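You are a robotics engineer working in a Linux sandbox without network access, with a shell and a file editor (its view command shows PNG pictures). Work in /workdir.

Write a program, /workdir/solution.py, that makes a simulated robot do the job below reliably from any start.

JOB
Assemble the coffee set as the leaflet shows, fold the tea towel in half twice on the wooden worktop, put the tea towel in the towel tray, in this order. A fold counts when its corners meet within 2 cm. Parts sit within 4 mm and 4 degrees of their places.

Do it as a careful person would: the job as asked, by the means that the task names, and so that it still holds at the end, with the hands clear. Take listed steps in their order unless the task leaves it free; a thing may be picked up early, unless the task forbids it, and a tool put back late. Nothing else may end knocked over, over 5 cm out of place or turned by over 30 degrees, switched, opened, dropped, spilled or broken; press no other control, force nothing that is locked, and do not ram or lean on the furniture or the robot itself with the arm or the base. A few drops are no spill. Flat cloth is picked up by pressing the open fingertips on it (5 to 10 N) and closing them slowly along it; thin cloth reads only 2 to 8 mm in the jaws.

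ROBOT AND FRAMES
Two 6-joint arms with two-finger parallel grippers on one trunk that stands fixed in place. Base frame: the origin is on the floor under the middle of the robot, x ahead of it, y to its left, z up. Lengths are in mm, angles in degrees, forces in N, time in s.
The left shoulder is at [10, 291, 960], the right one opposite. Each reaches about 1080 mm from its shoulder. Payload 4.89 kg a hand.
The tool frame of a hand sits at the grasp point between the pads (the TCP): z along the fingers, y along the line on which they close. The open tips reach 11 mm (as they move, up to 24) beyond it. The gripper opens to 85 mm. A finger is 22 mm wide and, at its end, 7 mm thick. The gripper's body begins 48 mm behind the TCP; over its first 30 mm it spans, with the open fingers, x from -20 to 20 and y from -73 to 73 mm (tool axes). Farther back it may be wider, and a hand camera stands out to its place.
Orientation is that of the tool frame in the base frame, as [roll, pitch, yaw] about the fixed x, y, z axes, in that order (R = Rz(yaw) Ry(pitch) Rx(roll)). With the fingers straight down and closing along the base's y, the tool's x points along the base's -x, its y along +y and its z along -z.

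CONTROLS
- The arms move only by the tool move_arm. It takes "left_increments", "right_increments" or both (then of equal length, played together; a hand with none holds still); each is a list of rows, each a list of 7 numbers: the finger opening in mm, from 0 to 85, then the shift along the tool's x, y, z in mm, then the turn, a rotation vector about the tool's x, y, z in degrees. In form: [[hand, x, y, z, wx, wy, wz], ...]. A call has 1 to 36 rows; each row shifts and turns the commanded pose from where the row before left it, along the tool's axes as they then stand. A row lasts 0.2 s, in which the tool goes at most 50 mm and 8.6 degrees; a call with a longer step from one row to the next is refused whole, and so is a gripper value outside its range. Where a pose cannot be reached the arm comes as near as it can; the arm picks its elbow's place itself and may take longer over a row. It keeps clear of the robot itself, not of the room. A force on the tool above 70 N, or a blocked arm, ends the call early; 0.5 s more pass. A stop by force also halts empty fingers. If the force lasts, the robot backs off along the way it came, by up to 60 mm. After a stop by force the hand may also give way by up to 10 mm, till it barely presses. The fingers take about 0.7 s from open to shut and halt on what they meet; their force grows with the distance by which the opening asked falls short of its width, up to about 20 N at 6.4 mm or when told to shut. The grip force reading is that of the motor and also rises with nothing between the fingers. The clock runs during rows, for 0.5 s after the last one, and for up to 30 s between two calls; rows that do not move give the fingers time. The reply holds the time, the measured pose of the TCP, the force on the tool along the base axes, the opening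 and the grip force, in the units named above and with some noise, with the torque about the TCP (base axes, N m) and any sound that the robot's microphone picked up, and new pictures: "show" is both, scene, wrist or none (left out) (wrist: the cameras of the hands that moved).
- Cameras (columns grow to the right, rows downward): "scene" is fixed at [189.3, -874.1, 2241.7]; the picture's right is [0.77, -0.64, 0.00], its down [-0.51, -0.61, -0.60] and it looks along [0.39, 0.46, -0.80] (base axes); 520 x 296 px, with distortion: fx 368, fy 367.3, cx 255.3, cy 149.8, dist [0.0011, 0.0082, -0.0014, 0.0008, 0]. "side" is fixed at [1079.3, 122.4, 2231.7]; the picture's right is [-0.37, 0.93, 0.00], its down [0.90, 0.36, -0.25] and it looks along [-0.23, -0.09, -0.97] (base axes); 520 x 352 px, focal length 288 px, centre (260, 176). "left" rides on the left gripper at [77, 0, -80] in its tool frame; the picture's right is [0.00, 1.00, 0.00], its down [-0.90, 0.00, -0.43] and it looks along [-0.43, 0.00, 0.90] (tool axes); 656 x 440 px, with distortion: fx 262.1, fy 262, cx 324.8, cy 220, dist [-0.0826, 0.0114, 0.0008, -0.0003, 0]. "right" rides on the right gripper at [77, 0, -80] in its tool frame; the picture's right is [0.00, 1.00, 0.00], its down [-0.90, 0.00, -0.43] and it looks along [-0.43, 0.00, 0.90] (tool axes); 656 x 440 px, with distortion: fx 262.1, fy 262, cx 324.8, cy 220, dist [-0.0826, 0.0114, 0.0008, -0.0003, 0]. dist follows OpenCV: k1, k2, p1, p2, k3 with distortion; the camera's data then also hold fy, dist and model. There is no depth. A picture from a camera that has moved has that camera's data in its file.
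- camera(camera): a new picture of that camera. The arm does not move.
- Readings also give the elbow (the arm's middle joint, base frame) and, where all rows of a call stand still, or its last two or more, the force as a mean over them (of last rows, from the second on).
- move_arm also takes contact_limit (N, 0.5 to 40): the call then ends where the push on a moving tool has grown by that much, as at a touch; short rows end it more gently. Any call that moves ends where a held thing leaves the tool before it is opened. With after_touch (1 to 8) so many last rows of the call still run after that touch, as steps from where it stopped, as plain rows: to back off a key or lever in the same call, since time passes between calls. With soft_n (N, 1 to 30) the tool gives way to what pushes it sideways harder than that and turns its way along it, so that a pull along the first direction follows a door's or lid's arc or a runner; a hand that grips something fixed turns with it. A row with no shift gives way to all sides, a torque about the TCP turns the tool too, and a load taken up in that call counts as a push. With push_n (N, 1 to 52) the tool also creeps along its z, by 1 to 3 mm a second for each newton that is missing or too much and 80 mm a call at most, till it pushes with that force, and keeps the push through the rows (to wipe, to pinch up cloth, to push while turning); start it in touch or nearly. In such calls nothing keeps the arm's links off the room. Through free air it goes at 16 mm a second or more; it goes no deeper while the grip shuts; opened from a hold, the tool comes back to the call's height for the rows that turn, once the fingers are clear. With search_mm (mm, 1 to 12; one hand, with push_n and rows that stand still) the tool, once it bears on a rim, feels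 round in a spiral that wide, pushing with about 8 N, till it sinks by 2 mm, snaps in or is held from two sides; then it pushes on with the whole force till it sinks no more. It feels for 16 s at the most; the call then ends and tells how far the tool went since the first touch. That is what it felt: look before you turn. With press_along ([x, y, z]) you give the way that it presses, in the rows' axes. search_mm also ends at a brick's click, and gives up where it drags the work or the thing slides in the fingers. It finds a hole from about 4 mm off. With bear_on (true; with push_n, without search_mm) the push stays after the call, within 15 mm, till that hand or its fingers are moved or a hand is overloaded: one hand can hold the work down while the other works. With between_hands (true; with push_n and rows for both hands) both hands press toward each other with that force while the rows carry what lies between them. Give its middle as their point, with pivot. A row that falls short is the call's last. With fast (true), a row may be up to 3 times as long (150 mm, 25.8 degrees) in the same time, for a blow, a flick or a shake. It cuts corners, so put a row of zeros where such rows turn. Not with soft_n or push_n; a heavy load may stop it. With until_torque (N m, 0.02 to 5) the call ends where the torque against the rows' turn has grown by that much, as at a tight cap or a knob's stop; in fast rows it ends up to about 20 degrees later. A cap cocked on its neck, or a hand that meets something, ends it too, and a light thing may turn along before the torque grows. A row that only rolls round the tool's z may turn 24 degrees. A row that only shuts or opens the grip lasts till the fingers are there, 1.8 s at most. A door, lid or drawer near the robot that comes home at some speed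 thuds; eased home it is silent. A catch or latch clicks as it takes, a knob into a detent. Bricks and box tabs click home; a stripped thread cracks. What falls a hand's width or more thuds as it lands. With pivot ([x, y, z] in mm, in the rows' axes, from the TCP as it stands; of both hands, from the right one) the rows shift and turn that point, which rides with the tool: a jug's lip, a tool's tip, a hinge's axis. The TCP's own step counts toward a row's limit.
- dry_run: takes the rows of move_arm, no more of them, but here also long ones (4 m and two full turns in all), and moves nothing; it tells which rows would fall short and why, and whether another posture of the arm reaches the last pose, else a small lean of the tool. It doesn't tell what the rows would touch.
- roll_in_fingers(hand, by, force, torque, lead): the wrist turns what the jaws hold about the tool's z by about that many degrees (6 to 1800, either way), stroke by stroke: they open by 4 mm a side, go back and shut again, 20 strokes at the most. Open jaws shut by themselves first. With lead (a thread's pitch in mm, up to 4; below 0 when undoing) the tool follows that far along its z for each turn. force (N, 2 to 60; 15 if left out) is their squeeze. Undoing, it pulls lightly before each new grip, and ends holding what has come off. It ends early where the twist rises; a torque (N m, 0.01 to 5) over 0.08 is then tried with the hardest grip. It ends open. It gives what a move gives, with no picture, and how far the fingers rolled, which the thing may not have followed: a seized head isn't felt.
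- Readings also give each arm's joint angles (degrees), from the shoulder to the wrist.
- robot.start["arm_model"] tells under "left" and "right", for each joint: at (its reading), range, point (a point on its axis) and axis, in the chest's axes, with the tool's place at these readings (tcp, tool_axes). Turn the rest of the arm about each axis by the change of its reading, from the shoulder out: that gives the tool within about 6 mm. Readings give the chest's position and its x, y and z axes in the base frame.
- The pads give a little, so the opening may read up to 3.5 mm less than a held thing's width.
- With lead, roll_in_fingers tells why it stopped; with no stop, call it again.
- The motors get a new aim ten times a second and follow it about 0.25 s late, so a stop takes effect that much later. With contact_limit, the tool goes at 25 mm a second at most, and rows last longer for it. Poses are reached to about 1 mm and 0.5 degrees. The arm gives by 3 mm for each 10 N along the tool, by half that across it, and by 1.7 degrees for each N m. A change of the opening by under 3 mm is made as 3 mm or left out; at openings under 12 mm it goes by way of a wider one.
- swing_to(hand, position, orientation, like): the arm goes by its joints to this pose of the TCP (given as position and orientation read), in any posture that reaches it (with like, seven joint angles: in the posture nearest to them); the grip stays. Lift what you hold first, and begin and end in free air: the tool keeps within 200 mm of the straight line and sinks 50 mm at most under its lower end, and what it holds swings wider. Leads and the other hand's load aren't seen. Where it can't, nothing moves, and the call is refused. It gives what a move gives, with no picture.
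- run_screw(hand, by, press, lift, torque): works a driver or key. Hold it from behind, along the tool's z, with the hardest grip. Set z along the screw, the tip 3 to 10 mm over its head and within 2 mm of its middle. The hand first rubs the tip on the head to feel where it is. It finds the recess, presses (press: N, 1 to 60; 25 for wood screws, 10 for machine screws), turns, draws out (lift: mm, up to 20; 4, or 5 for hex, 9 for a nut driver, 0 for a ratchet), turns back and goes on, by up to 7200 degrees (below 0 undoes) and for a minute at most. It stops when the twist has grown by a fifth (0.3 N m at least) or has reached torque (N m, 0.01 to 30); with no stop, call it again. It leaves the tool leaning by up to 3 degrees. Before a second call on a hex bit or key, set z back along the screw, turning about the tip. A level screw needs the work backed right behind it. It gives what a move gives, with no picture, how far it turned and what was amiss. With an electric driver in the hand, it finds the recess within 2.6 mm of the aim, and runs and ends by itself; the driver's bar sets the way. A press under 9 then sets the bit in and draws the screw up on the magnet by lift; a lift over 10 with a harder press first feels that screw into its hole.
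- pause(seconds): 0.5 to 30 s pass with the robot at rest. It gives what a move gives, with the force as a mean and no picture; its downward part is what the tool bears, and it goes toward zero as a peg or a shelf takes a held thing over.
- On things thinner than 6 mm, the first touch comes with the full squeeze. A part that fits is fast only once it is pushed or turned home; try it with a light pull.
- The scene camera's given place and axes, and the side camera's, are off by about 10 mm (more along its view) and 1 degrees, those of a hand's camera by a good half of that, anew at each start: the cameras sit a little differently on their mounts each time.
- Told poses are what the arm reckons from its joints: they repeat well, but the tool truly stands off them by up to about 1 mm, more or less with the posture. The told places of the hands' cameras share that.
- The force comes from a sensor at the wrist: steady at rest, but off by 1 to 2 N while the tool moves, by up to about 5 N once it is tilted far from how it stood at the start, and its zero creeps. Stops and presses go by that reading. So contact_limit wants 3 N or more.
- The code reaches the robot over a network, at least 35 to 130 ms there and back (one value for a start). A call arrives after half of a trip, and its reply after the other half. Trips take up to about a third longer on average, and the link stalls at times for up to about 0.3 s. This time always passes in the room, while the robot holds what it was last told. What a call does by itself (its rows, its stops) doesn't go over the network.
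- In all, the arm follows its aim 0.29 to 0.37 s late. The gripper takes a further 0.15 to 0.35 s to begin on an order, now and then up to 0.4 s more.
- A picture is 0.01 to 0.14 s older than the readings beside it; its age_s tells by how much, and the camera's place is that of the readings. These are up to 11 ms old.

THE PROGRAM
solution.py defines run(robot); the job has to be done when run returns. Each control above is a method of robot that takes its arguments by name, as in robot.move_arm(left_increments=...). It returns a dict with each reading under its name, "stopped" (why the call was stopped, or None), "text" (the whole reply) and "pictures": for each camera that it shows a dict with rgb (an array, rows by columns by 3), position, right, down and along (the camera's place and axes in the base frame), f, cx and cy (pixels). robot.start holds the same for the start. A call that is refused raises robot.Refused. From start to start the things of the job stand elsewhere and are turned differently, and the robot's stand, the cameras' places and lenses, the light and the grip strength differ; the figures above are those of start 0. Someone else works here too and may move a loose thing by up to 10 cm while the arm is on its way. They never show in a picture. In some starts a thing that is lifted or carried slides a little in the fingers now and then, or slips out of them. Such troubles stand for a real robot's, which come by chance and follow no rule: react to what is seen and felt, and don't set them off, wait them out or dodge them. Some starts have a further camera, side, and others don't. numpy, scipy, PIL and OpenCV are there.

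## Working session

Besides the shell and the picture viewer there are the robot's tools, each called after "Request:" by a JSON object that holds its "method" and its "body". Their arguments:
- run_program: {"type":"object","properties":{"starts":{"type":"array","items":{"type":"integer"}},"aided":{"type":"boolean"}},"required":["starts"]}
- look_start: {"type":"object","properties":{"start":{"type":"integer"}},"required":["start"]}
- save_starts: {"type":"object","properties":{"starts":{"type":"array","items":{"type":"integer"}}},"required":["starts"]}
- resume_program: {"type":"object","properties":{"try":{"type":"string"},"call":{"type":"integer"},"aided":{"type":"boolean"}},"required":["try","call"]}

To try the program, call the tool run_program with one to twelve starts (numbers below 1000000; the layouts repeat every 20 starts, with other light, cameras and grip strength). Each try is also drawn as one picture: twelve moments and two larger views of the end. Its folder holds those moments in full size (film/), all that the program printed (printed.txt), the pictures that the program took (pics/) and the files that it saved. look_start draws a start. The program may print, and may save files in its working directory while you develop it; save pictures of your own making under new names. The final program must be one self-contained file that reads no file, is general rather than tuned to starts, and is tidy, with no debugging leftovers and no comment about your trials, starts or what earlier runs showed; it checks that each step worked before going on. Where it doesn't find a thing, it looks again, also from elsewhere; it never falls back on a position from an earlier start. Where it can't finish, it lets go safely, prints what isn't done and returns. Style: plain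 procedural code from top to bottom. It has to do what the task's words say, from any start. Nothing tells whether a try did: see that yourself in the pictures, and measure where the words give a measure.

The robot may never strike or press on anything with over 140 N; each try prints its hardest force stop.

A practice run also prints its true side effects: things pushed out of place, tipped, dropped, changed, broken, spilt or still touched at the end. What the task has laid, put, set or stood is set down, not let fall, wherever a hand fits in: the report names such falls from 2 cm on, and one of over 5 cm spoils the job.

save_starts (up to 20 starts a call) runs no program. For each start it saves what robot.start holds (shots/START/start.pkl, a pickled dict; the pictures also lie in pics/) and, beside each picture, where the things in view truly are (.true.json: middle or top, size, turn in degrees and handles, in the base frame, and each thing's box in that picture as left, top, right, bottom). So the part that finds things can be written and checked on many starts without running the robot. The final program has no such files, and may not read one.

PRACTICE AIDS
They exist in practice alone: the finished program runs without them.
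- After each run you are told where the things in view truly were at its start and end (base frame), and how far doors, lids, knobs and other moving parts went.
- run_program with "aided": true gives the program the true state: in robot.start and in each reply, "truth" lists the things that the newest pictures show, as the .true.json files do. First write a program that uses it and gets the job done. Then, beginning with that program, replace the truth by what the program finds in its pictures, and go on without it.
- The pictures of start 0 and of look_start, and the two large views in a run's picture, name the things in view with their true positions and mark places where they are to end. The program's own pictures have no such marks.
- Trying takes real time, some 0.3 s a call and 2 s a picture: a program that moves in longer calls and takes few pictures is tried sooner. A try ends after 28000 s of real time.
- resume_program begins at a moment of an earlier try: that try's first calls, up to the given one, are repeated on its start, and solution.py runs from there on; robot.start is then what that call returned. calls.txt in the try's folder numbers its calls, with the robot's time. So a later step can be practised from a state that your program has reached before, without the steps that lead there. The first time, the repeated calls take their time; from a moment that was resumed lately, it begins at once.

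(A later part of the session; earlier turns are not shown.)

```bash
cd /workdir; ls; cat mk.sh; cat src/a_head.py; cat src/b_move.py
```

```text
asm1.py
body.py
cl.sh
crop.py
fl.sh
lib0.py
lib1.py
main.py
mk.sh
mont.py
pics
runs
shots
show.sh
solution.py
src
src_027
start0
tmp
vis1.py
#!/bin/sh
cd /workdir; cat src/[a-z]_*.py > main.py; cat main.py "$@" > solution.py; python3 -c "import ast;ast.parse(open('solution.py').read())"; wc -l main.py
"""Assembles the coffee set, folds the tea towel in half twice and lays it in the towel tray.

A pose is [x, y, z, lean_x, lean_y, spin]: the point between the shut fingertips (mm, base frame), how far the
fingers lean from straight down toward +x and +y, and their turn about the vertical (degrees).
"""
import itertools

import cv2
import numpy as np
from scipy import ndimage
from scipy.optimize import least_squares
from scipy.spatial.transform import Rotation

TABLE = 910.0                       # height of the worktop
HANDS = ('left', 'right')
SIDE = {'left': 1, 'right': -1}
DOWN = np.diag([-1.0, 1.0, -1.0])   # tool axes with the fingers straight down
TIP = 24.0                          # the shut fingertips lie this far beyond the TCP
CAMERA = np.array([77.0, 0.0, -80.0 - TIP])
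REACH = 805.0                       # the most that stretch() may be

# The parts in the leaflet's order. width and opening: of the grip; hold: height of the fingertips over the
# part's foot; seat: height of its foot over the worktop once in place; sure: score at which it counts as seen.
PARTS = {
    'tasting glass': dict(radius=29, height=70, width=57, opening=80, hold=38, seat=8.3, ring='big ring', sure=0.42),
    'filter saucer': dict(radius=40, height=18, width=79.5, opening=85, hold=4, seat=72, ring='big ring', sure=0.58),
    'filter chamber': dict(radius=26, height=52, width=51.5, opening=74, hold=26, seat=79.7, ring='big ring', sure=0.55),
    'filter press': dict(radius=22, height=41, width=12, opening=36, hold=31, seat=82.3, ring='big ring', sure=0.62),
    'filter lid': dict(radius=28, height=27, width=16, opening=38, hold=16, seat=125.4, ring='big ring', sure=0.68),
    'milk pot': dict(radius=19, height=44, width=37, opening=58, hold=14, seat=8, ring='small ring', sure=0.62),
}
RINGS = ('big ring', 'small ring')
RING_SPACING = 79.0

TOWEL = (301.0, 403.0)              # the open towel, front to back and side to side
TRAY = (250.0, 300.0)               # the tray's rim, side to side and front to back
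THINNEST = 0.7                      # the jaws read more than this with cloth in them
OVERHANG = 30                       # how far the near hem is drawn over the front edge
FOLD_SHORT = 43
CREASE_IN = 6
SIDE_OVER = 11
FOLD_LEAN = 35
FOLD_BIAS = -2
SPINE_DEPTH = 24
HEM_OPEN = 50
HEM_IN = -2
SKEW = 4
PITCH = 88
CARRY = 130
ARC = (0, 14, 85, 125, 75, 24, 0)
DOWN_WAY = [(-210, 240), (-85, 238), (-75, 195), (-10, 130), (42, 80), (88, 22)]

# A picture is read in three tones: brightness, blue against red, and green against both.
LIGHT, BLUE, GREEN = 0, 1, 2
FAINT = (0.05, 0.025, 0.012)        # slope per mm of each tone below which an edge counts for little

# The level circles that each thing shows: tone, +1 where the tone falls outward, radius, height over its foot.
CIRCLES = {
    'tasting glass': [(BLUE, 1, 29.5, 70), (BLUE, -1, 25.5, 70), (BLUE, 1, 24.5, 10), (GREEN, 1, 29.5, 68)],
    'filter saucer': [(BLUE, 1, 40.5, 18), (LIGHT, 1, 26, 9), (LIGHT, -1, 29, 9)],
    'filter chamber': [(BLUE, 1, 26.5, 52), (LIGHT, -1, 23, 52)],
    'filter press': [(BLUE, 1, 22.5, 5), (BLUE, 1, 6, 41)],
    'filter lid': [(BLUE, 1, 28, 8), (LIGHT, -1, 8.5, 22)],
    'milk pot': [(BLUE, 1, 19.5, 44), (LIGHT, -1, 15, 42)],
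    'big ring': [(GREEN, 1, 36.5, 11), (GREEN, -1, 27, 10)],
    'small ring': [(GREEN, 1, 26, 10), (GREEN, -1, 17, 10)],
}
PRESS_KNOB = [(LIGHT, 1, 6, 41)]    # all that shows of the press inside the chamber

# Viewpoints over the worktop: the camera's x, y and z, then the hand's tilt and spin.
SURVEY = {
    'left': [(640, 480, 1270, 0, 0), (760, 560, 1230, 0, -75), (620, 300, 1220, 12, 0), (760, 300, 1230, 0, 75),
             (680, 330, 1270, 0, -30)],
    'right': [(640, -400, 1270, 0, 0), (740, -490, 1230, 0, 75), (620, -280, 1220, 12, 0), (740, -170, 1230, 0, -75),
              (640, -100, 1270, 0, 0)],
}
PARKED = {'left': (450, 450, 1150, 0, 0, 0), 'right': (450, -450, 1150, 0, 0, 0)}

now = {}      # the robot, its newest readings and the openings last asked for
known = {}    # what has been seen: camera corrections, the worktop's bounds and the foot of each thing


# ---------------------------------------------------------------- poses and moves

def vec(*values):
    return np.array(values, float)


def norm(a):
    return np.linalg.norm(a, axis=-1)


def heading(angle):
    return vec(np.cos(np.radians(angle)), np.sin(np.radians(angle)), 0)


def posed(point, tilt=0, spin=0):
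    """The pose whose fingers lean by tilt away from the side that the camera is on."""
    return np.r_[point, tilt * heading(spin)[:2], spin]


def shifted(p, x=0, y=0, z=0):
    return p + vec(x, y, z, 0, 0, 0)


def axes(poses):
    """The tool axes (as columns) of one pose or of many."""
    lean = Rotation.from_rotvec(poses[..., [4, 3, 5]] * (1, -1, 0), degrees=True)
    spin = Rotation.from_rotvec(poses[..., 3:] * (0, 0, 1), degrees=True)
    return (lean * spin).as_matrix() @ DOWN


def pose(hand):
    R = Rotation.from_euler('xyz', now[hand + '_orientation'], degrees=True).as_matrix()
    level = max(norm(R[:2, 2]), 1e-9)
    lean = R[:2, 2] / level * np.degrees(np.arctan2(level, -R[2, 2]))
    rest = DOWN @ axes(vec(0, 0, 0, *lean, 0)).T @ R @ DOWN
    return np.r_[now[hand + '_position'] + TIP * R[:, 2], lean, np.degrees(np.arctan2(rest[1, 0], rest[0, 0]))]


def width(hand):
    return now[hand + '_grip_width']


def stretch(hand, poses):
    """The distance that the upper arm and the forearm have to span for these poses."""
    z = axes(poses)[..., 2]
    wrist = poses[..., :3] - (242 + TIP) * z - (60, 420 * SIDE[hand], 960)
    turn = np.arctan2(wrist[..., 1], wrist[..., 0]) + SIDE[hand] * np.arcsin(134 / norm(wrist[..., :2]))
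    out = np.stack([np.cos(turn), np.sin(turn), 0 * turn], -1)
    link = np.cross(z, np.cross((0, 0, 1), out))
    joint = wrist - 100 * link / norm(link)[..., None]
    return np.hypot((joint * out).sum(-1), joint[..., 2])


def reachable(hand, p):
    """The pose p, drawn back toward the robot as far as the hand's reach needs."""
    while stretch(hand, p) > REACH and p[0] > 400:
        p = shifted(p, -5)
    return p


def play(paths, grips=None, **options):
    """Plays one pose and opening a row for each hand; tells whether all rows ran and the hands got there."""
    count = len(next(iter(paths.values())))
    openings = {h: np.broadcast_to(now[h + '_asked'] if grips is None else grips, count) for h in paths}
    for first in range(0, count, 36):
        rows = {}
        for hand, path in paths.items():
            chain = np.vstack([pose(hand), path[first:first + 36]])
            R = axes(chain)
            tcp = chain[:, :3] - TIP * R[:, :, 2]
            shifts = np.einsum('ni,nij->nj', np.diff(tcp, axis=0), R[:-1])
            turns = Rotation.from_matrix(R[:-1].transpose(0, 2, 1) @ R[1:]).as_rotvec(degrees=True)
            rows[hand + '_increments'] = np.c_[openings[hand][first:first + 36], shifts, turns].tolist()
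            now[hand + '_asked'] = rows[hand + '_increments'][-1][0]
        last = first + 36 >= count
        now.update(now['robot'].move_arm(**rows, **(options if last else {**options, 'show': 'none'})))
        short = max(norm(pose(hand)[:3] - path[:first + 36][-1][:3]) for hand, path in paths.items())
        if now['stopped'] or short > (6 if last else 10) and 'push_n' not in options:
            return False
    return True


def move(ways, grip=None, step=40, rest=0, **options):
    """Moves the hands in step through their poses, at most step mm a row, then rests for so many rows."""
    chains = {hand: np.vstack([pose(hand), way]) for hand, way in ways.items()}
    legs = [np.abs(np.diff(chain, axis=0)) for chain in chains.values()]
    rows = np.max([np.maximum(norm(d[:, :3]) / step, (norm(d[:, 3:5]) + d[:, 5]) / 7.5) for d in legs], axis=0)
    clock = np.r_[0, np.cumsum(rows + 1e-6)]
    ticks = np.r_[np.linspace(0, clock[-1], int(np.ceil(clock[-1])) + 1)[1:], [clock[-1]] * rest]
    paths = {hand: np.stack([np.interp(ticks, clock, c) for c in chain.T], 1) for hand, chain in chains.items()}
    return play(paths, grip, **options)


def stay(hands, grips, **options):
    return play({hand: np.tile(pose(hand), (len(grips), 1)) for hand in hands}, grips, **options)


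def require(worked, failure):
    if not worked:
        raise RuntimeError(failure)


# ---------------------------------------------------------------- keeping clear of things

def finger_end(opening):
    """Where the fingers end along the tool's z, from the shut fingertips."""
    return np.interp(opening, (20, 36, 58, 72, 85), (0, -1.5, -5, -8.5, -13))


def hull(opening):
    """Points on the gripper and its camera, in tool axes from the shut fingertips."""
    end, half = finger_end(opening), opening / 2
    boxes = [((-11, 11), (half, half + 8), (end - 20, end)), ((-13, 13), (half, half + 18), (end - 40, end - 20)),
             ((-18, 18), (half, min(73, half + 33)), (-72, end - 40)),
             ((-20, 20), (0, min(73, half + 38)), (-102, -72)), ((40, 102), (0, 35), (-144, -90))]
    points = [np.array(list(itertools.product(*[np.linspace(*span, 4) for span in box]))) for box in boxes]
    points += [[44 * heading(a) + (0, 0, z) for a in range(0, 181, 22)] for z in (-102, -134, -174)]
    points = np.vstack(points)
    return np.vstack([points, points * (1, -1, 1)])


def obstacles(but=None):
    """The board and the parts as upright cylinders: x, y, radius and the height of the top."""
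    big, small = (known[ring] for ring in RINGS)
    things = [(*(big + (small - big) * k)[:2], 50, TABLE + 13) for k in (-0.1, 0.45, 0.95)]
    for name, part in PARTS.items():
        if name != but and name in known:
            things.append((*known[name][:2], part['radius'], known[name][2] + part['height']))
    return things


def spread(poses, points):
    return poses[:, None, :3] + points @ axes(poses).transpose(0, 2, 1)


def clearance(poses, points, things):
    """For each pose, how near the points come to the things or to the leaflet, which leans back."""
    P = spread(poses, points)
    gap = 0.8 * (known['leaflet'] + 0.6 * (P[..., 2] - TABLE) - P[..., 0])
    for x, y, radius, top in things:
        gap = np.minimum(gap, np.hypot(np.maximum(norm(P[..., :2] - (x, y)) - radius, 0), np.maximum(P[..., 2] - top, 0)))
    return gap.min(1)


def lowest(poses, points, things, beside, above):
    """For each pose, the least height at which the points pass everything by these margins."""
    P = spread(poses, points)
    floor = np.maximum(TABLE + above, TABLE + (P[..., 0] + beside - known['leaflet']) / 0.6)
    for x, y, radius, top in things:
        floor = np.where(norm(P[..., :2] - (x, y)) < radius + beside, np.maximum(floor, top + above), floor)
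    return poses[:, 2] + (floor - P[..., 2]).max(1)


def travel(goal, points, things, margin=22, **options):
    """Takes the right hand to the goal, or as low over it as is clear, by the shortest clear way within reach."""
    start = pose('right')
    vias = [goal] + [end + np.r_[radius * heading(a), 0, 0, 0] for end in (start, goal) for radius in (90, 180)
                     for a in range(0, 360, 45)]
    best = None
    for via in vias:
        way = np.vstack([np.linspace(a, b, 2 + int(max(norm((b - a)[:2]) / 12, abs(b - a)[5] / 6)))
                         for a, b in ((start, via), (via, goal))])
        gone = np.r_[0, np.cumsum(norm(np.diff(way[:, :2], axis=0)) + np.abs(np.diff(way[:, 5])))]
        beside = np.minimum(margin, 3 + 0.2 * np.minimum(gone, gone[-1] - gone))
        floor = lowest(way, points, things, beside[:, None], margin)
        z = (floor - 2 * np.maximum(np.abs(gone - gone[:, None]) - 12, 0)).max(1)
        z = np.maximum(z, np.interp(gone, gone[[0, -1]], (start[2], goal[2])))
        way[:, 2] = np.minimum(np.maximum.accumulate(z), np.maximum.accumulate(z[::-1])[::-1])
        way = np.vstack([way, shifted(goal, z=max(floor[-1] - goal[2], 0))])
        beyond = max(stretch('right', way).max() - max(REACH + 5, stretch('right', start)), 0)
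        cost = gone[-1] + 3 * way[:, 2].max() + 1000 * beyond
        if best is None or cost < best[0]:
            best = (cost, way)
        if via is goal and beyond == 0:
            break
    return move({'right': best[1]}, **options)
```

```bash
cd /workdir; cat src/c_see.py; cat src/d_set.py
```

```text
# ---------------------------------------------------------------- pictures

def view(hand):
    """The newest picture of a hand's camera, with its tones and the pixels that the fingers leave free."""
    picture = now['pictures'][hand]
    log = np.log(picture['rgb'].astype(np.float32) + 6)
    tones = [log.mean(2), log[..., 2] - log[..., 0], log[..., 1] - 0.55 * log[..., 0] - 0.45 * log[..., 2]]
    t = 8 + 1.1 * width(hand)
    finger = np.array([(0, 408), (t + 10, 408), (t + 12, 355), (t + 8, 330), (t - 12, 280), (t - 12, 256), (t + 36, 256),
                       (t + 80, 325), (t + 150, 335), (t + 235, 425), (t + 235, 445), (0, 445)])
    free = np.ones(log.shape[:2], np.uint8)
    for side in (1, -1):
        cv2.fillPoly(free, [np.int32(finger * (side, 1) + (picture['cx'], picture['cy'] - 220))], 0)
    return dict(picture, hand=hand, tones=tones, free=free, position=vec(*picture['position']),
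                axes=np.array([picture['right'], picture['down'], picture['along']], float))


def eye(v, correction=None):
    """The place and the axes (as rows) of a view's camera, corrected for how it sits on its mount."""
    c = known[v['hand']] if correction is None else correction
    return v['position'] + c[:3] @ v['axes'], Rotation.from_rotvec(c[3:], degrees=True).as_matrix() @ v['axes']


def project(v, points):
    place, R = eye(v)
    q = (points - place) @ R.T
    depth = np.maximum(q[..., 2], 1)
    x, y = q[..., 0] / depth, q[..., 1] / depth
    k1, k2, p1, p2, k3 = v.get('dist', np.zeros(5))
    r = np.minimum(x * x + y * y, 4)
    s = 1 + r * (k1 + r * (k2 + r * k3))
    column = v['f'] * (x * s + 2 * p1 * x * y + p2 * (r + 2 * x * x)) + v['cx']
    row = v.get('fy', v['f']) * (y * s + p1 * (r + 2 * y * y) + 2 * p2 * x * y) + v['cy']
    return np.stack([column, row], -1).astype(np.float32)


def plane(low, high, cell, z):
    """A grid of points at height z; its rows go along x and its columns along y."""
    x, y = np.meshgrid(*[np.arange(low[k], high[k] + 1e-6, cell) for k in (0, 1)], indexing='ij')
    return np.stack([x, y, np.full_like(x, z)], -1)


def sample(image, pixels):
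    return cv2.remap(image, pixels, None, cv2.INTER_LINEAR)


def blur(image, sigma):
    return cv2.GaussianBlur(image, (0, 0), sigma)


def matches(a, b, half, span):
    """Where patches of one flattened picture lie in another: row, column, shift and how firm the shift is."""
    for r, c in np.argwhere((a[1] & b[1])[::20, ::20]) * 20:
        n = half + span
        s = cv2.matchTemplate(b[0][r - n:r + n + 1, c - n:c + n + 1], a[0][r - half:r + half + 1, c - half:c + half + 1],
                              cv2.TM_CCOEFF_NORMED)
        i, j = np.unravel_index(s.argmax(), s.shape)
        if s[i, j] < 0.6 or not (0 < i < 2 * span and 0 < j < 2 * span):
            continue
        k = s[i - 1:i + 2, j - 1:j + 2].astype(float)
        mixed = (k[0, 2] + k[2, 0] - k[0, 0] - k[2, 2]) / 4
        bend = np.array([[2 * k[1, 1] - k[0, 1] - k[2, 1], mixed], [mixed, 2 * k[1, 1] - k[1, 0] - k[1, 2]]])
        if np.linalg.eigvalsh(bend)[0] > 0.004:
            shift = vec(i, j) - span + np.linalg.solve(bend, vec(k[2, 1] - k[0, 1], k[1, 2] - k[1, 0]) / 2)
            yield r, c, shift, np.linalg.cholesky(bend / 0.2)


def calibrate(views):
    """Finds how both hand cameras sit on their mounts, from the wood grain that their views have in common."""
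    cell, half = 1.5, 14
    P = plane((560, -680), (1150, 700), cell, TABLE)
    for span in (12, 3):
        flat = []
        for v in views:
            pixels = project(v, P)
            light = sample(v['tones'][LIGHT], pixels)
            seen = sample(v['free'], pixels) * (norm(P - v['position']) < 560)
            flat.append((np.clip(blur(light, 0.8) - blur(light, 4), -0.08, 0.08),
                         cv2.erode(seen, np.ones((2 * (half + span) + 1,) * 2, np.uint8), borderValue=0)))
        pairs = []
        for i, j in itertools.combinations(range(len(views)), 2):
            found = [(P[r, c], P[r, c] + vec(*shift * cell, 0), firm) for r, c, shift, firm in matches(flat[i], flat[j], half, span)]
            if found:
                here, there, firm = map(np.array, zip(*found))
                rays = [(v, (points - eye(v)[0]) @ eye(v)[1].T) for v, points in ((views[i], here), (views[j], there))]
                pairs.append((*rays, firm))

        def landing(x, v, rays):
            place, R = eye(v, x[:6] if v['hand'] == 'left' else x[6:])
            d = rays @ R
            return place[:2] + d[:, :2] * (TABLE - place[2]) / d[:, 2:]

        def misses(x):
            apart = [np.einsum('ni,nij->nj', landing(x, *a) - landing(x, *b), firm).ravel() for a, b, firm in pairs]
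            return np.concatenate(apart + [x * np.tile((0.1, 0.1, 0.1, 0.8, 0.8, 0.8), 2)])

        x = np.r_[known['left'], known['right']]
        for scale in (3, 1, 0.4):
            x = least_squares(misses, x, loss='cauchy', f_scale=scale).x
        known['left'], known['right'] = x[:6], x[6:]
    agree = np.abs(misses(x)) < 0.6
    return agree.sum() > 400 and agree.mean() > 0.5


def circle_map(views, circles, low, high, cell, z, least=0.6):
    """How well a thing with these circles fits the views (up to 1) with its foot at each point of a grid."""
    n = int(43 / cell) + 2
    dx, dy = np.mgrid[-n:n + 1, -n:n + 1] * cell
    distance = np.hypot(dx, dy) + 1e-6
    total = weight = 0
    for tone, sign, radius, height in circles:
        P = plane(low[:2] - n * cell, high[:2] + n * cell, cell, z + height)
        ring = np.exp(-2 * ((distance - radius) / cell) ** 2)
        ring /= ring.sum()
        along_x = along_y = seen = 0
        for v in views:
            pixels = project(v, P)
            trust = cv2.erode(sample(v['free'], pixels), None) * np.clip((560 - norm(P - v['position'])) / 200, 0, 1)
            gx, gy = np.gradient(sample(v['tones'][tone], pixels), cell)
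            k = trust / np.sqrt(gx * gx + gy * gy + FAINT[tone] ** 2)
            along_x, along_y, seen = along_x + gx * k, along_y + gy * k, seen + trust
        total = total - sign * (cv2.filter2D(along_x, -1, ring * dx / distance) + cv2.filter2D(along_y, -1, ring * dy / distance))
        weight = weight + cv2.filter2D(seen, -1, ring)
    return (total / np.maximum(weight, least * len(circles)))[n:-n, n:-n]


def spot(views, circles, near, span, least=0.6):
    """The score and the foot of the best fit within span (mm, one value or one for x and y) of a foot."""
    for cell in (1.5, 0.5) if np.max(span) > 12 else (0.5,):
        fit = blur(circle_map(views, circles, near[:2] - span, near[:2] + span, cell, near[2], least), 0.5 / cell)
        near = np.r_[near[:2] - span + cell * vec(*np.unravel_index(fit.argmax(), fit.shape)), near[2]]
        span = 3
    return fit.max(), near


def mosaic(views, P, tone, share=0.5):
    """A tone at the points P: of the views that see a point, the one that this share of them lies below."""
    layers = []
    for v in views:
        pixels = project(v, P)
        layers.append(np.where(sample(v['free'], pixels) > 0, sample(v['tones'][tone], pixels) - wood(v)[tone], np.nan))
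    layers = np.sort(layers, axis=0)
    rank = np.maximum(np.isfinite(layers).sum(0) - 1, 0) * share
    return np.take_along_axis(layers, rank.astype(int)[None], 0)[0]


def wood(v):
    """The tones of bare wood in a view: the reddest large part of what it shows of the worktop."""
    if 'wood' not in v:
        pixels = project(v, plane((620, -600), (1100, 700), 6, TABLE))
        tones = np.stack([sample(tone, pixels)[sample(v['free'], pixels) > 0] for tone in v['tones']], 1)
        low, high = np.percentile(tones[:, BLUE], (10, 25))
        v['wood'] = np.median(tones[(tones[:, BLUE] >= low) & (tones[:, BLUE] <= high)], axis=0)
    return v['wood']


def find_front_edge(views):
    P = plane((480, -450), (760, 450), 1, TABLE)
    blue = np.nan_to_num(mosaic(views, P, BLUE), nan=0.5)
    step = np.median(blue[:-4] - blue[4:], axis=1)
    require(step.max() > 0.1, 'the front edge of the worktop was not found')
    return P[ndimage.gaussian_filter1d(step, 1).argmax() + 2, 0, 0]


def find_leaflet(views):
    """The x of the leaflet's foot: the nearest long pale band behind the parts."""
    feet = np.array([known[name] for name in CIRCLES if name in known])
    P = plane((feet[:, 0].max(), feet[:, 1].min()), (known['edge'] + 600, feet[:, 1].max()), 2, TABLE)
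    pale = ndimage.binary_opening(np.nan_to_num(mosaic(views, P, BLUE)) > 0.25, np.ones((2, 70)))
    rows = np.flatnonzero(pale.any(1))
    return P[rows[0] if len(rows) else -1, 0, 0] - 5


def viewpoint(x, y, z, tilt, spin):
    p = posed((x, y, z), tilt, spin)
    return shifted(p, *-axes(p) @ CAMERA)


def survey(hands, aside=0):
    """Pictures from every viewpoint of these hands, moved aside by so many mm."""
    views = []
    for k in range(len(SURVEY['right'])):
        goals = {hand: shifted(viewpoint(*SURVEY[hand][k]), -aside, aside) for hand in hands}
        if k == 0 and 'leaflet' in known:
            travel(goals['right'], hull(85), obstacles())
        move(goals, grip=85, rest=2, show='wrist')
        views += [view(hand) for hand in hands if hand in now['pictures']]
    return views


# ---------------------------------------------------------------- the coffee set

def seat_of(name):
    return known[PARTS[name]['ring']] + (0, 0, PARTS[name]['seat'])


def find_board(views):
    middle, span = vec(known['edge'] + 220, -290, TABLE), vec(220, 390)
    (big_score, big), (small_score, small) = (spot(views, CIRCLES[ring], middle, span) for ring in RINGS)
    found = big_score > 0.35 and small_score > 0.35 and abs(norm(big - small) - RING_SPACING) < 4
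    if found:
        known.update(zip(RINGS, (big, small)))
    return found


def find_part(views, name):
    """Looks for an upright part on the worktop and on the board."""
    middle, span = vec(known['edge'] + 220, -290, TABLE), vec(220, 390)
    fits = [spot(views, CIRCLES[name], middle, span)]
    if RINGS[0] in known:
        fits.append(spot(views, CIRCLES[name], (known[RINGS[0]] + known[RINGS[1]]) / 2 + (0, 0, 8), 80))
    score, foot = max(fits, key=lambda fit: fit[0])
    found = score > 0.7 * PARTS[name]['sure']
    if found:
        known[name] = foot
    return found


def first_look():
    """Calibrates the cameras and finds the worktop's bounds, the board and the parts."""
    views = []
    for aside in (0, 40, -40):
        views = views[-10:] + survey(HANDS, aside)
        if calibrate(views):
            known['edge'] = find_front_edge(views)
            if all([find_part(views, name) for name in PARTS] + [find_board(views), find_tray(views)]):
                known['leaflet'] = find_leaflet(views)
                known['towel'] = outline(views, (known['edge'] + 5, -400), (known['leaflet'] - 10, known['tray'][1]), TABLE).mean(0)
                move({'left': vec(*PARKED['left'])})
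                return
    raise RuntimeError('the board, the six parts and the tray were not all found')


def look_again(loose):
    """Surveys the board and the loose parts anew; the first of these has to be found."""
    for aside in (0, 40):
        views = survey(['right'], aside)
        find_board(views)
        if [find_part(views, name) for name in loose][0]:
            return
    raise RuntimeError(f'the {loose[0]} was not found')


def follow(v, loose):
    """Updates the loose parts that a view shows, also where they have been moved; returns their names."""
    shown = []
    for name in loose:
        for span in (8, 115):
            score, foot = spot([v], CIRCLES[name], known[name], span)
            if score > PARTS[name]['sure']:
                known[name] = foot
                shown.append(name)
                break
    return shown


def grip_pose(name, foot, tilt, spin):
    """The pose in which the fingers hold a part that stands at this foot."""
    part = PARTS[name]
    p = posed(foot, tilt, spin)
    lean = np.sin(np.radians(abs(tilt)))
    over = part['hold'] + (11 * lean if name in ('filter saucer', 'filter lid') else 0)
    return shifted(p, *(vec(0, 0, over) - axes(p)[:, 2] * finger_end(part['width'])))


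def plan_grip(name):
    """The tilt, and the spins for picking and for seating, that keep the hand clear and within reach."""
    part = PARTS[name]
    tilts, spins = np.arange(-16, 25, 2), np.arange(-170, 171, 10)
    under = [thing for thing in obstacles(name) if norm(vec(*thing[:2]) - seat_of(name)[:2]) < 10]
    beside = [thing for thing in obstacles(name) if thing not in under]
    rise = part['height'] - part['hold'] + 30
    merits = []
    for foot, opening, things in ((known[name], part['opening'], obstacles(name)), (seat_of(name), part['width'] + 12, beside)):
        poses = np.array([grip_pose(name, foot, tilt, spin) for tilt in tilts for spin in spins])
        beyond = np.maximum(stretch('right', shifted(poses, z=max(rise, 70))), stretch('right', poses)) - REACH
        wrist = np.degrees(np.arctan2(foot[1] + 420, foot[0] - 60)) - 10 - poses[:, 5]
        beyond = np.maximum(beyond, np.abs(wrist) - 166)
        merit = np.minimum(clearance(poses, hull(opening), things), 16) - np.abs(poses[:, 5]) / 40 - 2 * np.maximum(beyond, 0)
        merits.append(merit.reshape(len(tilts), -1))
    k = (merits[0].max(1) + merits[1].max(1) - 0.4 * np.abs(tilts)).argmax()
    return tilts[k], spins[merits[0][k].argmax()], spins[merits[1][k].argmax()]


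def hover_over(p, height):
    """A pose about so high over p that is clear of everything and within reach."""
    p = shifted(p, z=height)
    for _ in range(60):
        p[2] = max(p[2], lowest(p[None], hull(85), obstacles(), 24, 24)[0])
        if stretch('right', p) < REACH:
            break
        p[:2] += 4 * (vec(60, -420) - p[:2]) / norm(vec(60, -420) - p[:2])
    return p


def pick(name, loose):
    """Looks at a part from above and grips it; returns the tilt and the spin for seating it, or None."""
    part = PARTS[name]
    for _ in range(3):
        planned = {other: known[other] for other in loose}
        tilt, spin, seat_spin = plan_grip(name)
        hover = hover_over(grip_pose(name, known[name], tilt, spin), part['height'] - part['hold'] + 50)
        travel(hover, hull(85), obstacles(), grip=85, rest=2, show='wrist')
        if name not in follow(view('right'), loose):
            return None
        if all(norm(known[other] - planned[other]) < 8 for other in loose):
            break
    p = grip_pose(name, known[name], tilt, spin)
    above = shifted(p, z=part['height'] - part['hold'] + 8)
    if not travel(above, hull(part['opening']), obstacles(name), margin=8, grip=part['opening'], step=25, rest=1):
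        return None
    if move({'right': p}, step=10, contact_limit=5):
        stay(['right'], [max(part['width'] - 8, 0)])
        if holding(name):
            return tilt, seat_spin
    let_go(part['opening'], above[2] - pose('right')[2])
    return None


def holding(name):
    return -3.5 < width('right') - PARTS[name]['width'] < 2


def let_go(opening, rise):
    stay(['right'], [min(opening, 85)])
    move({'right': shifted(pose('right'), z=rise)}, step=12)


def board_in_place(name, load):
    """Whether the ring or the saucer that shows past the held part is still where it was."""
    v = view('right')
    outline = project(v, spread(pose('right')[None], load)[0])
    cv2.fillConvexPoly(v['free'], cv2.convexHull(np.int32(outline)), 0)
    mark = 'filter saucer' if name in ('filter chamber', 'filter press', 'filter lid') else PARTS[name]['ring']
    score, foot = spot([v], CIRCLES[mark][:1], known[mark], 8, least=0.2)
    return score > 0.45 and norm(foot - known[mark]) < 4.5


def set_down(name, foot, tilt, spin, held, load):
    """Carries the held part over a foot; returns the pose that sets it there, or None if it has slipped out."""
    p = posed(foot, tilt, spin)
    p = shifted(p, *-axes(p) @ held)
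    arrived = travel(p, np.vstack([hull(PARTS[name]['width']), load]), obstacles(name), margin=19, step=22, rest=2, show='wrist')
    require(arrived or not holding(name), f'the {name} could not be carried to its place')
    return p if holding(name) else None


def touch_down(p, lift):
    """Raises the held part by lift and lowers it over p till it touches; returns how far above p it does."""
    if lift:
        raised = shifted(pose('right'), z=lift)
        move({'right': [raised, np.r_[p[:2], raised[2], p[3:]]]}, step=7)
    move({'right': shifted(p, z=-6)}, step=4, contact_limit=4)
    return pose('right')[2] - p[2]


def lower(p, rim):
    """Lowers the held part on to its seat; where it bears as high as a rim, taps round for the lowest place."""
    places, heights = [p], [touch_down(p, 0)]
    for angle in (0, 180, 60, 240, 120, 300):
        if heights[-1] < rim or np.ptp(heights) > 3:
            break
        places.append(shifted(p, *1.8 * heading(p[5] + angle)))
        heights.append(touch_down(places[-1], 7))
    for _ in range(3):
        if pose('right')[2] - p[2] > min(heights) + 1.5:
            touch_down(places[np.argmin(heights)], 7)


def put(name, tilt, spin):
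    """Seats the held part, or puts it back if the board has been moved; tells whether it is seen in its place."""
    part = PARTS[name]
    start, source = pose('right'), known[name]
    R = axes(start)
    held = (source - start[:3]) @ R * (1, 0, 1)
    load = held + np.array([part['radius'] * heading(a) + (0, 0, z) for a in range(0, 360, 30) for z in (0, part['height'])]) @ R
    target = seat_of(name)
    p = set_down(name, target, tilt, spin, held, load)
    if p is not None and not board_in_place(name, load):
        target = source
        p = set_down(name, target, tilt, start[5], held, load)
    if p is None:
        now.update(now['robot'].pause(seconds=1.5))
        return False
    lower(p, 30 if name == 'filter press' else 2.3)
    known[name] = target
    clear = part['height'] - part['hold'] + 6
    if name == 'filter press':
        let_go(part['width'] + 4, clear)
        move({'right': shifted(pose('right'), z=20)}, grip=4, step=12)
    else:
        let_go(part['width'] + 12, clear)
    travel(hover_over(pose('right'), 30), hull(85), obstacles(), step=25)
    stay(['right'], [85, 85], show='wrist')
    return target is not source and is_seated([view('right')], name)


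def is_seated(views, name):
    score, foot = spot(views, PRESS_KNOB if name == 'filter press' else CIRCLES[name], seat_of(name), 12)
    if score > 0.4:
        known[name] = foot
    return score > 0.4 and norm(foot - seat_of(name)) < 4.5


def assemble():
    for k, name in enumerate(PARTS):
        loose = list(PARTS)[k:]
        for attempt in range(6):
            if attempt:
                look_again(loose)
            grip = pick(name, loose)
            if grip is not None and put(name, *grip):
                break
        else:
            raise RuntimeError(f'the {name} could not be seated')
```

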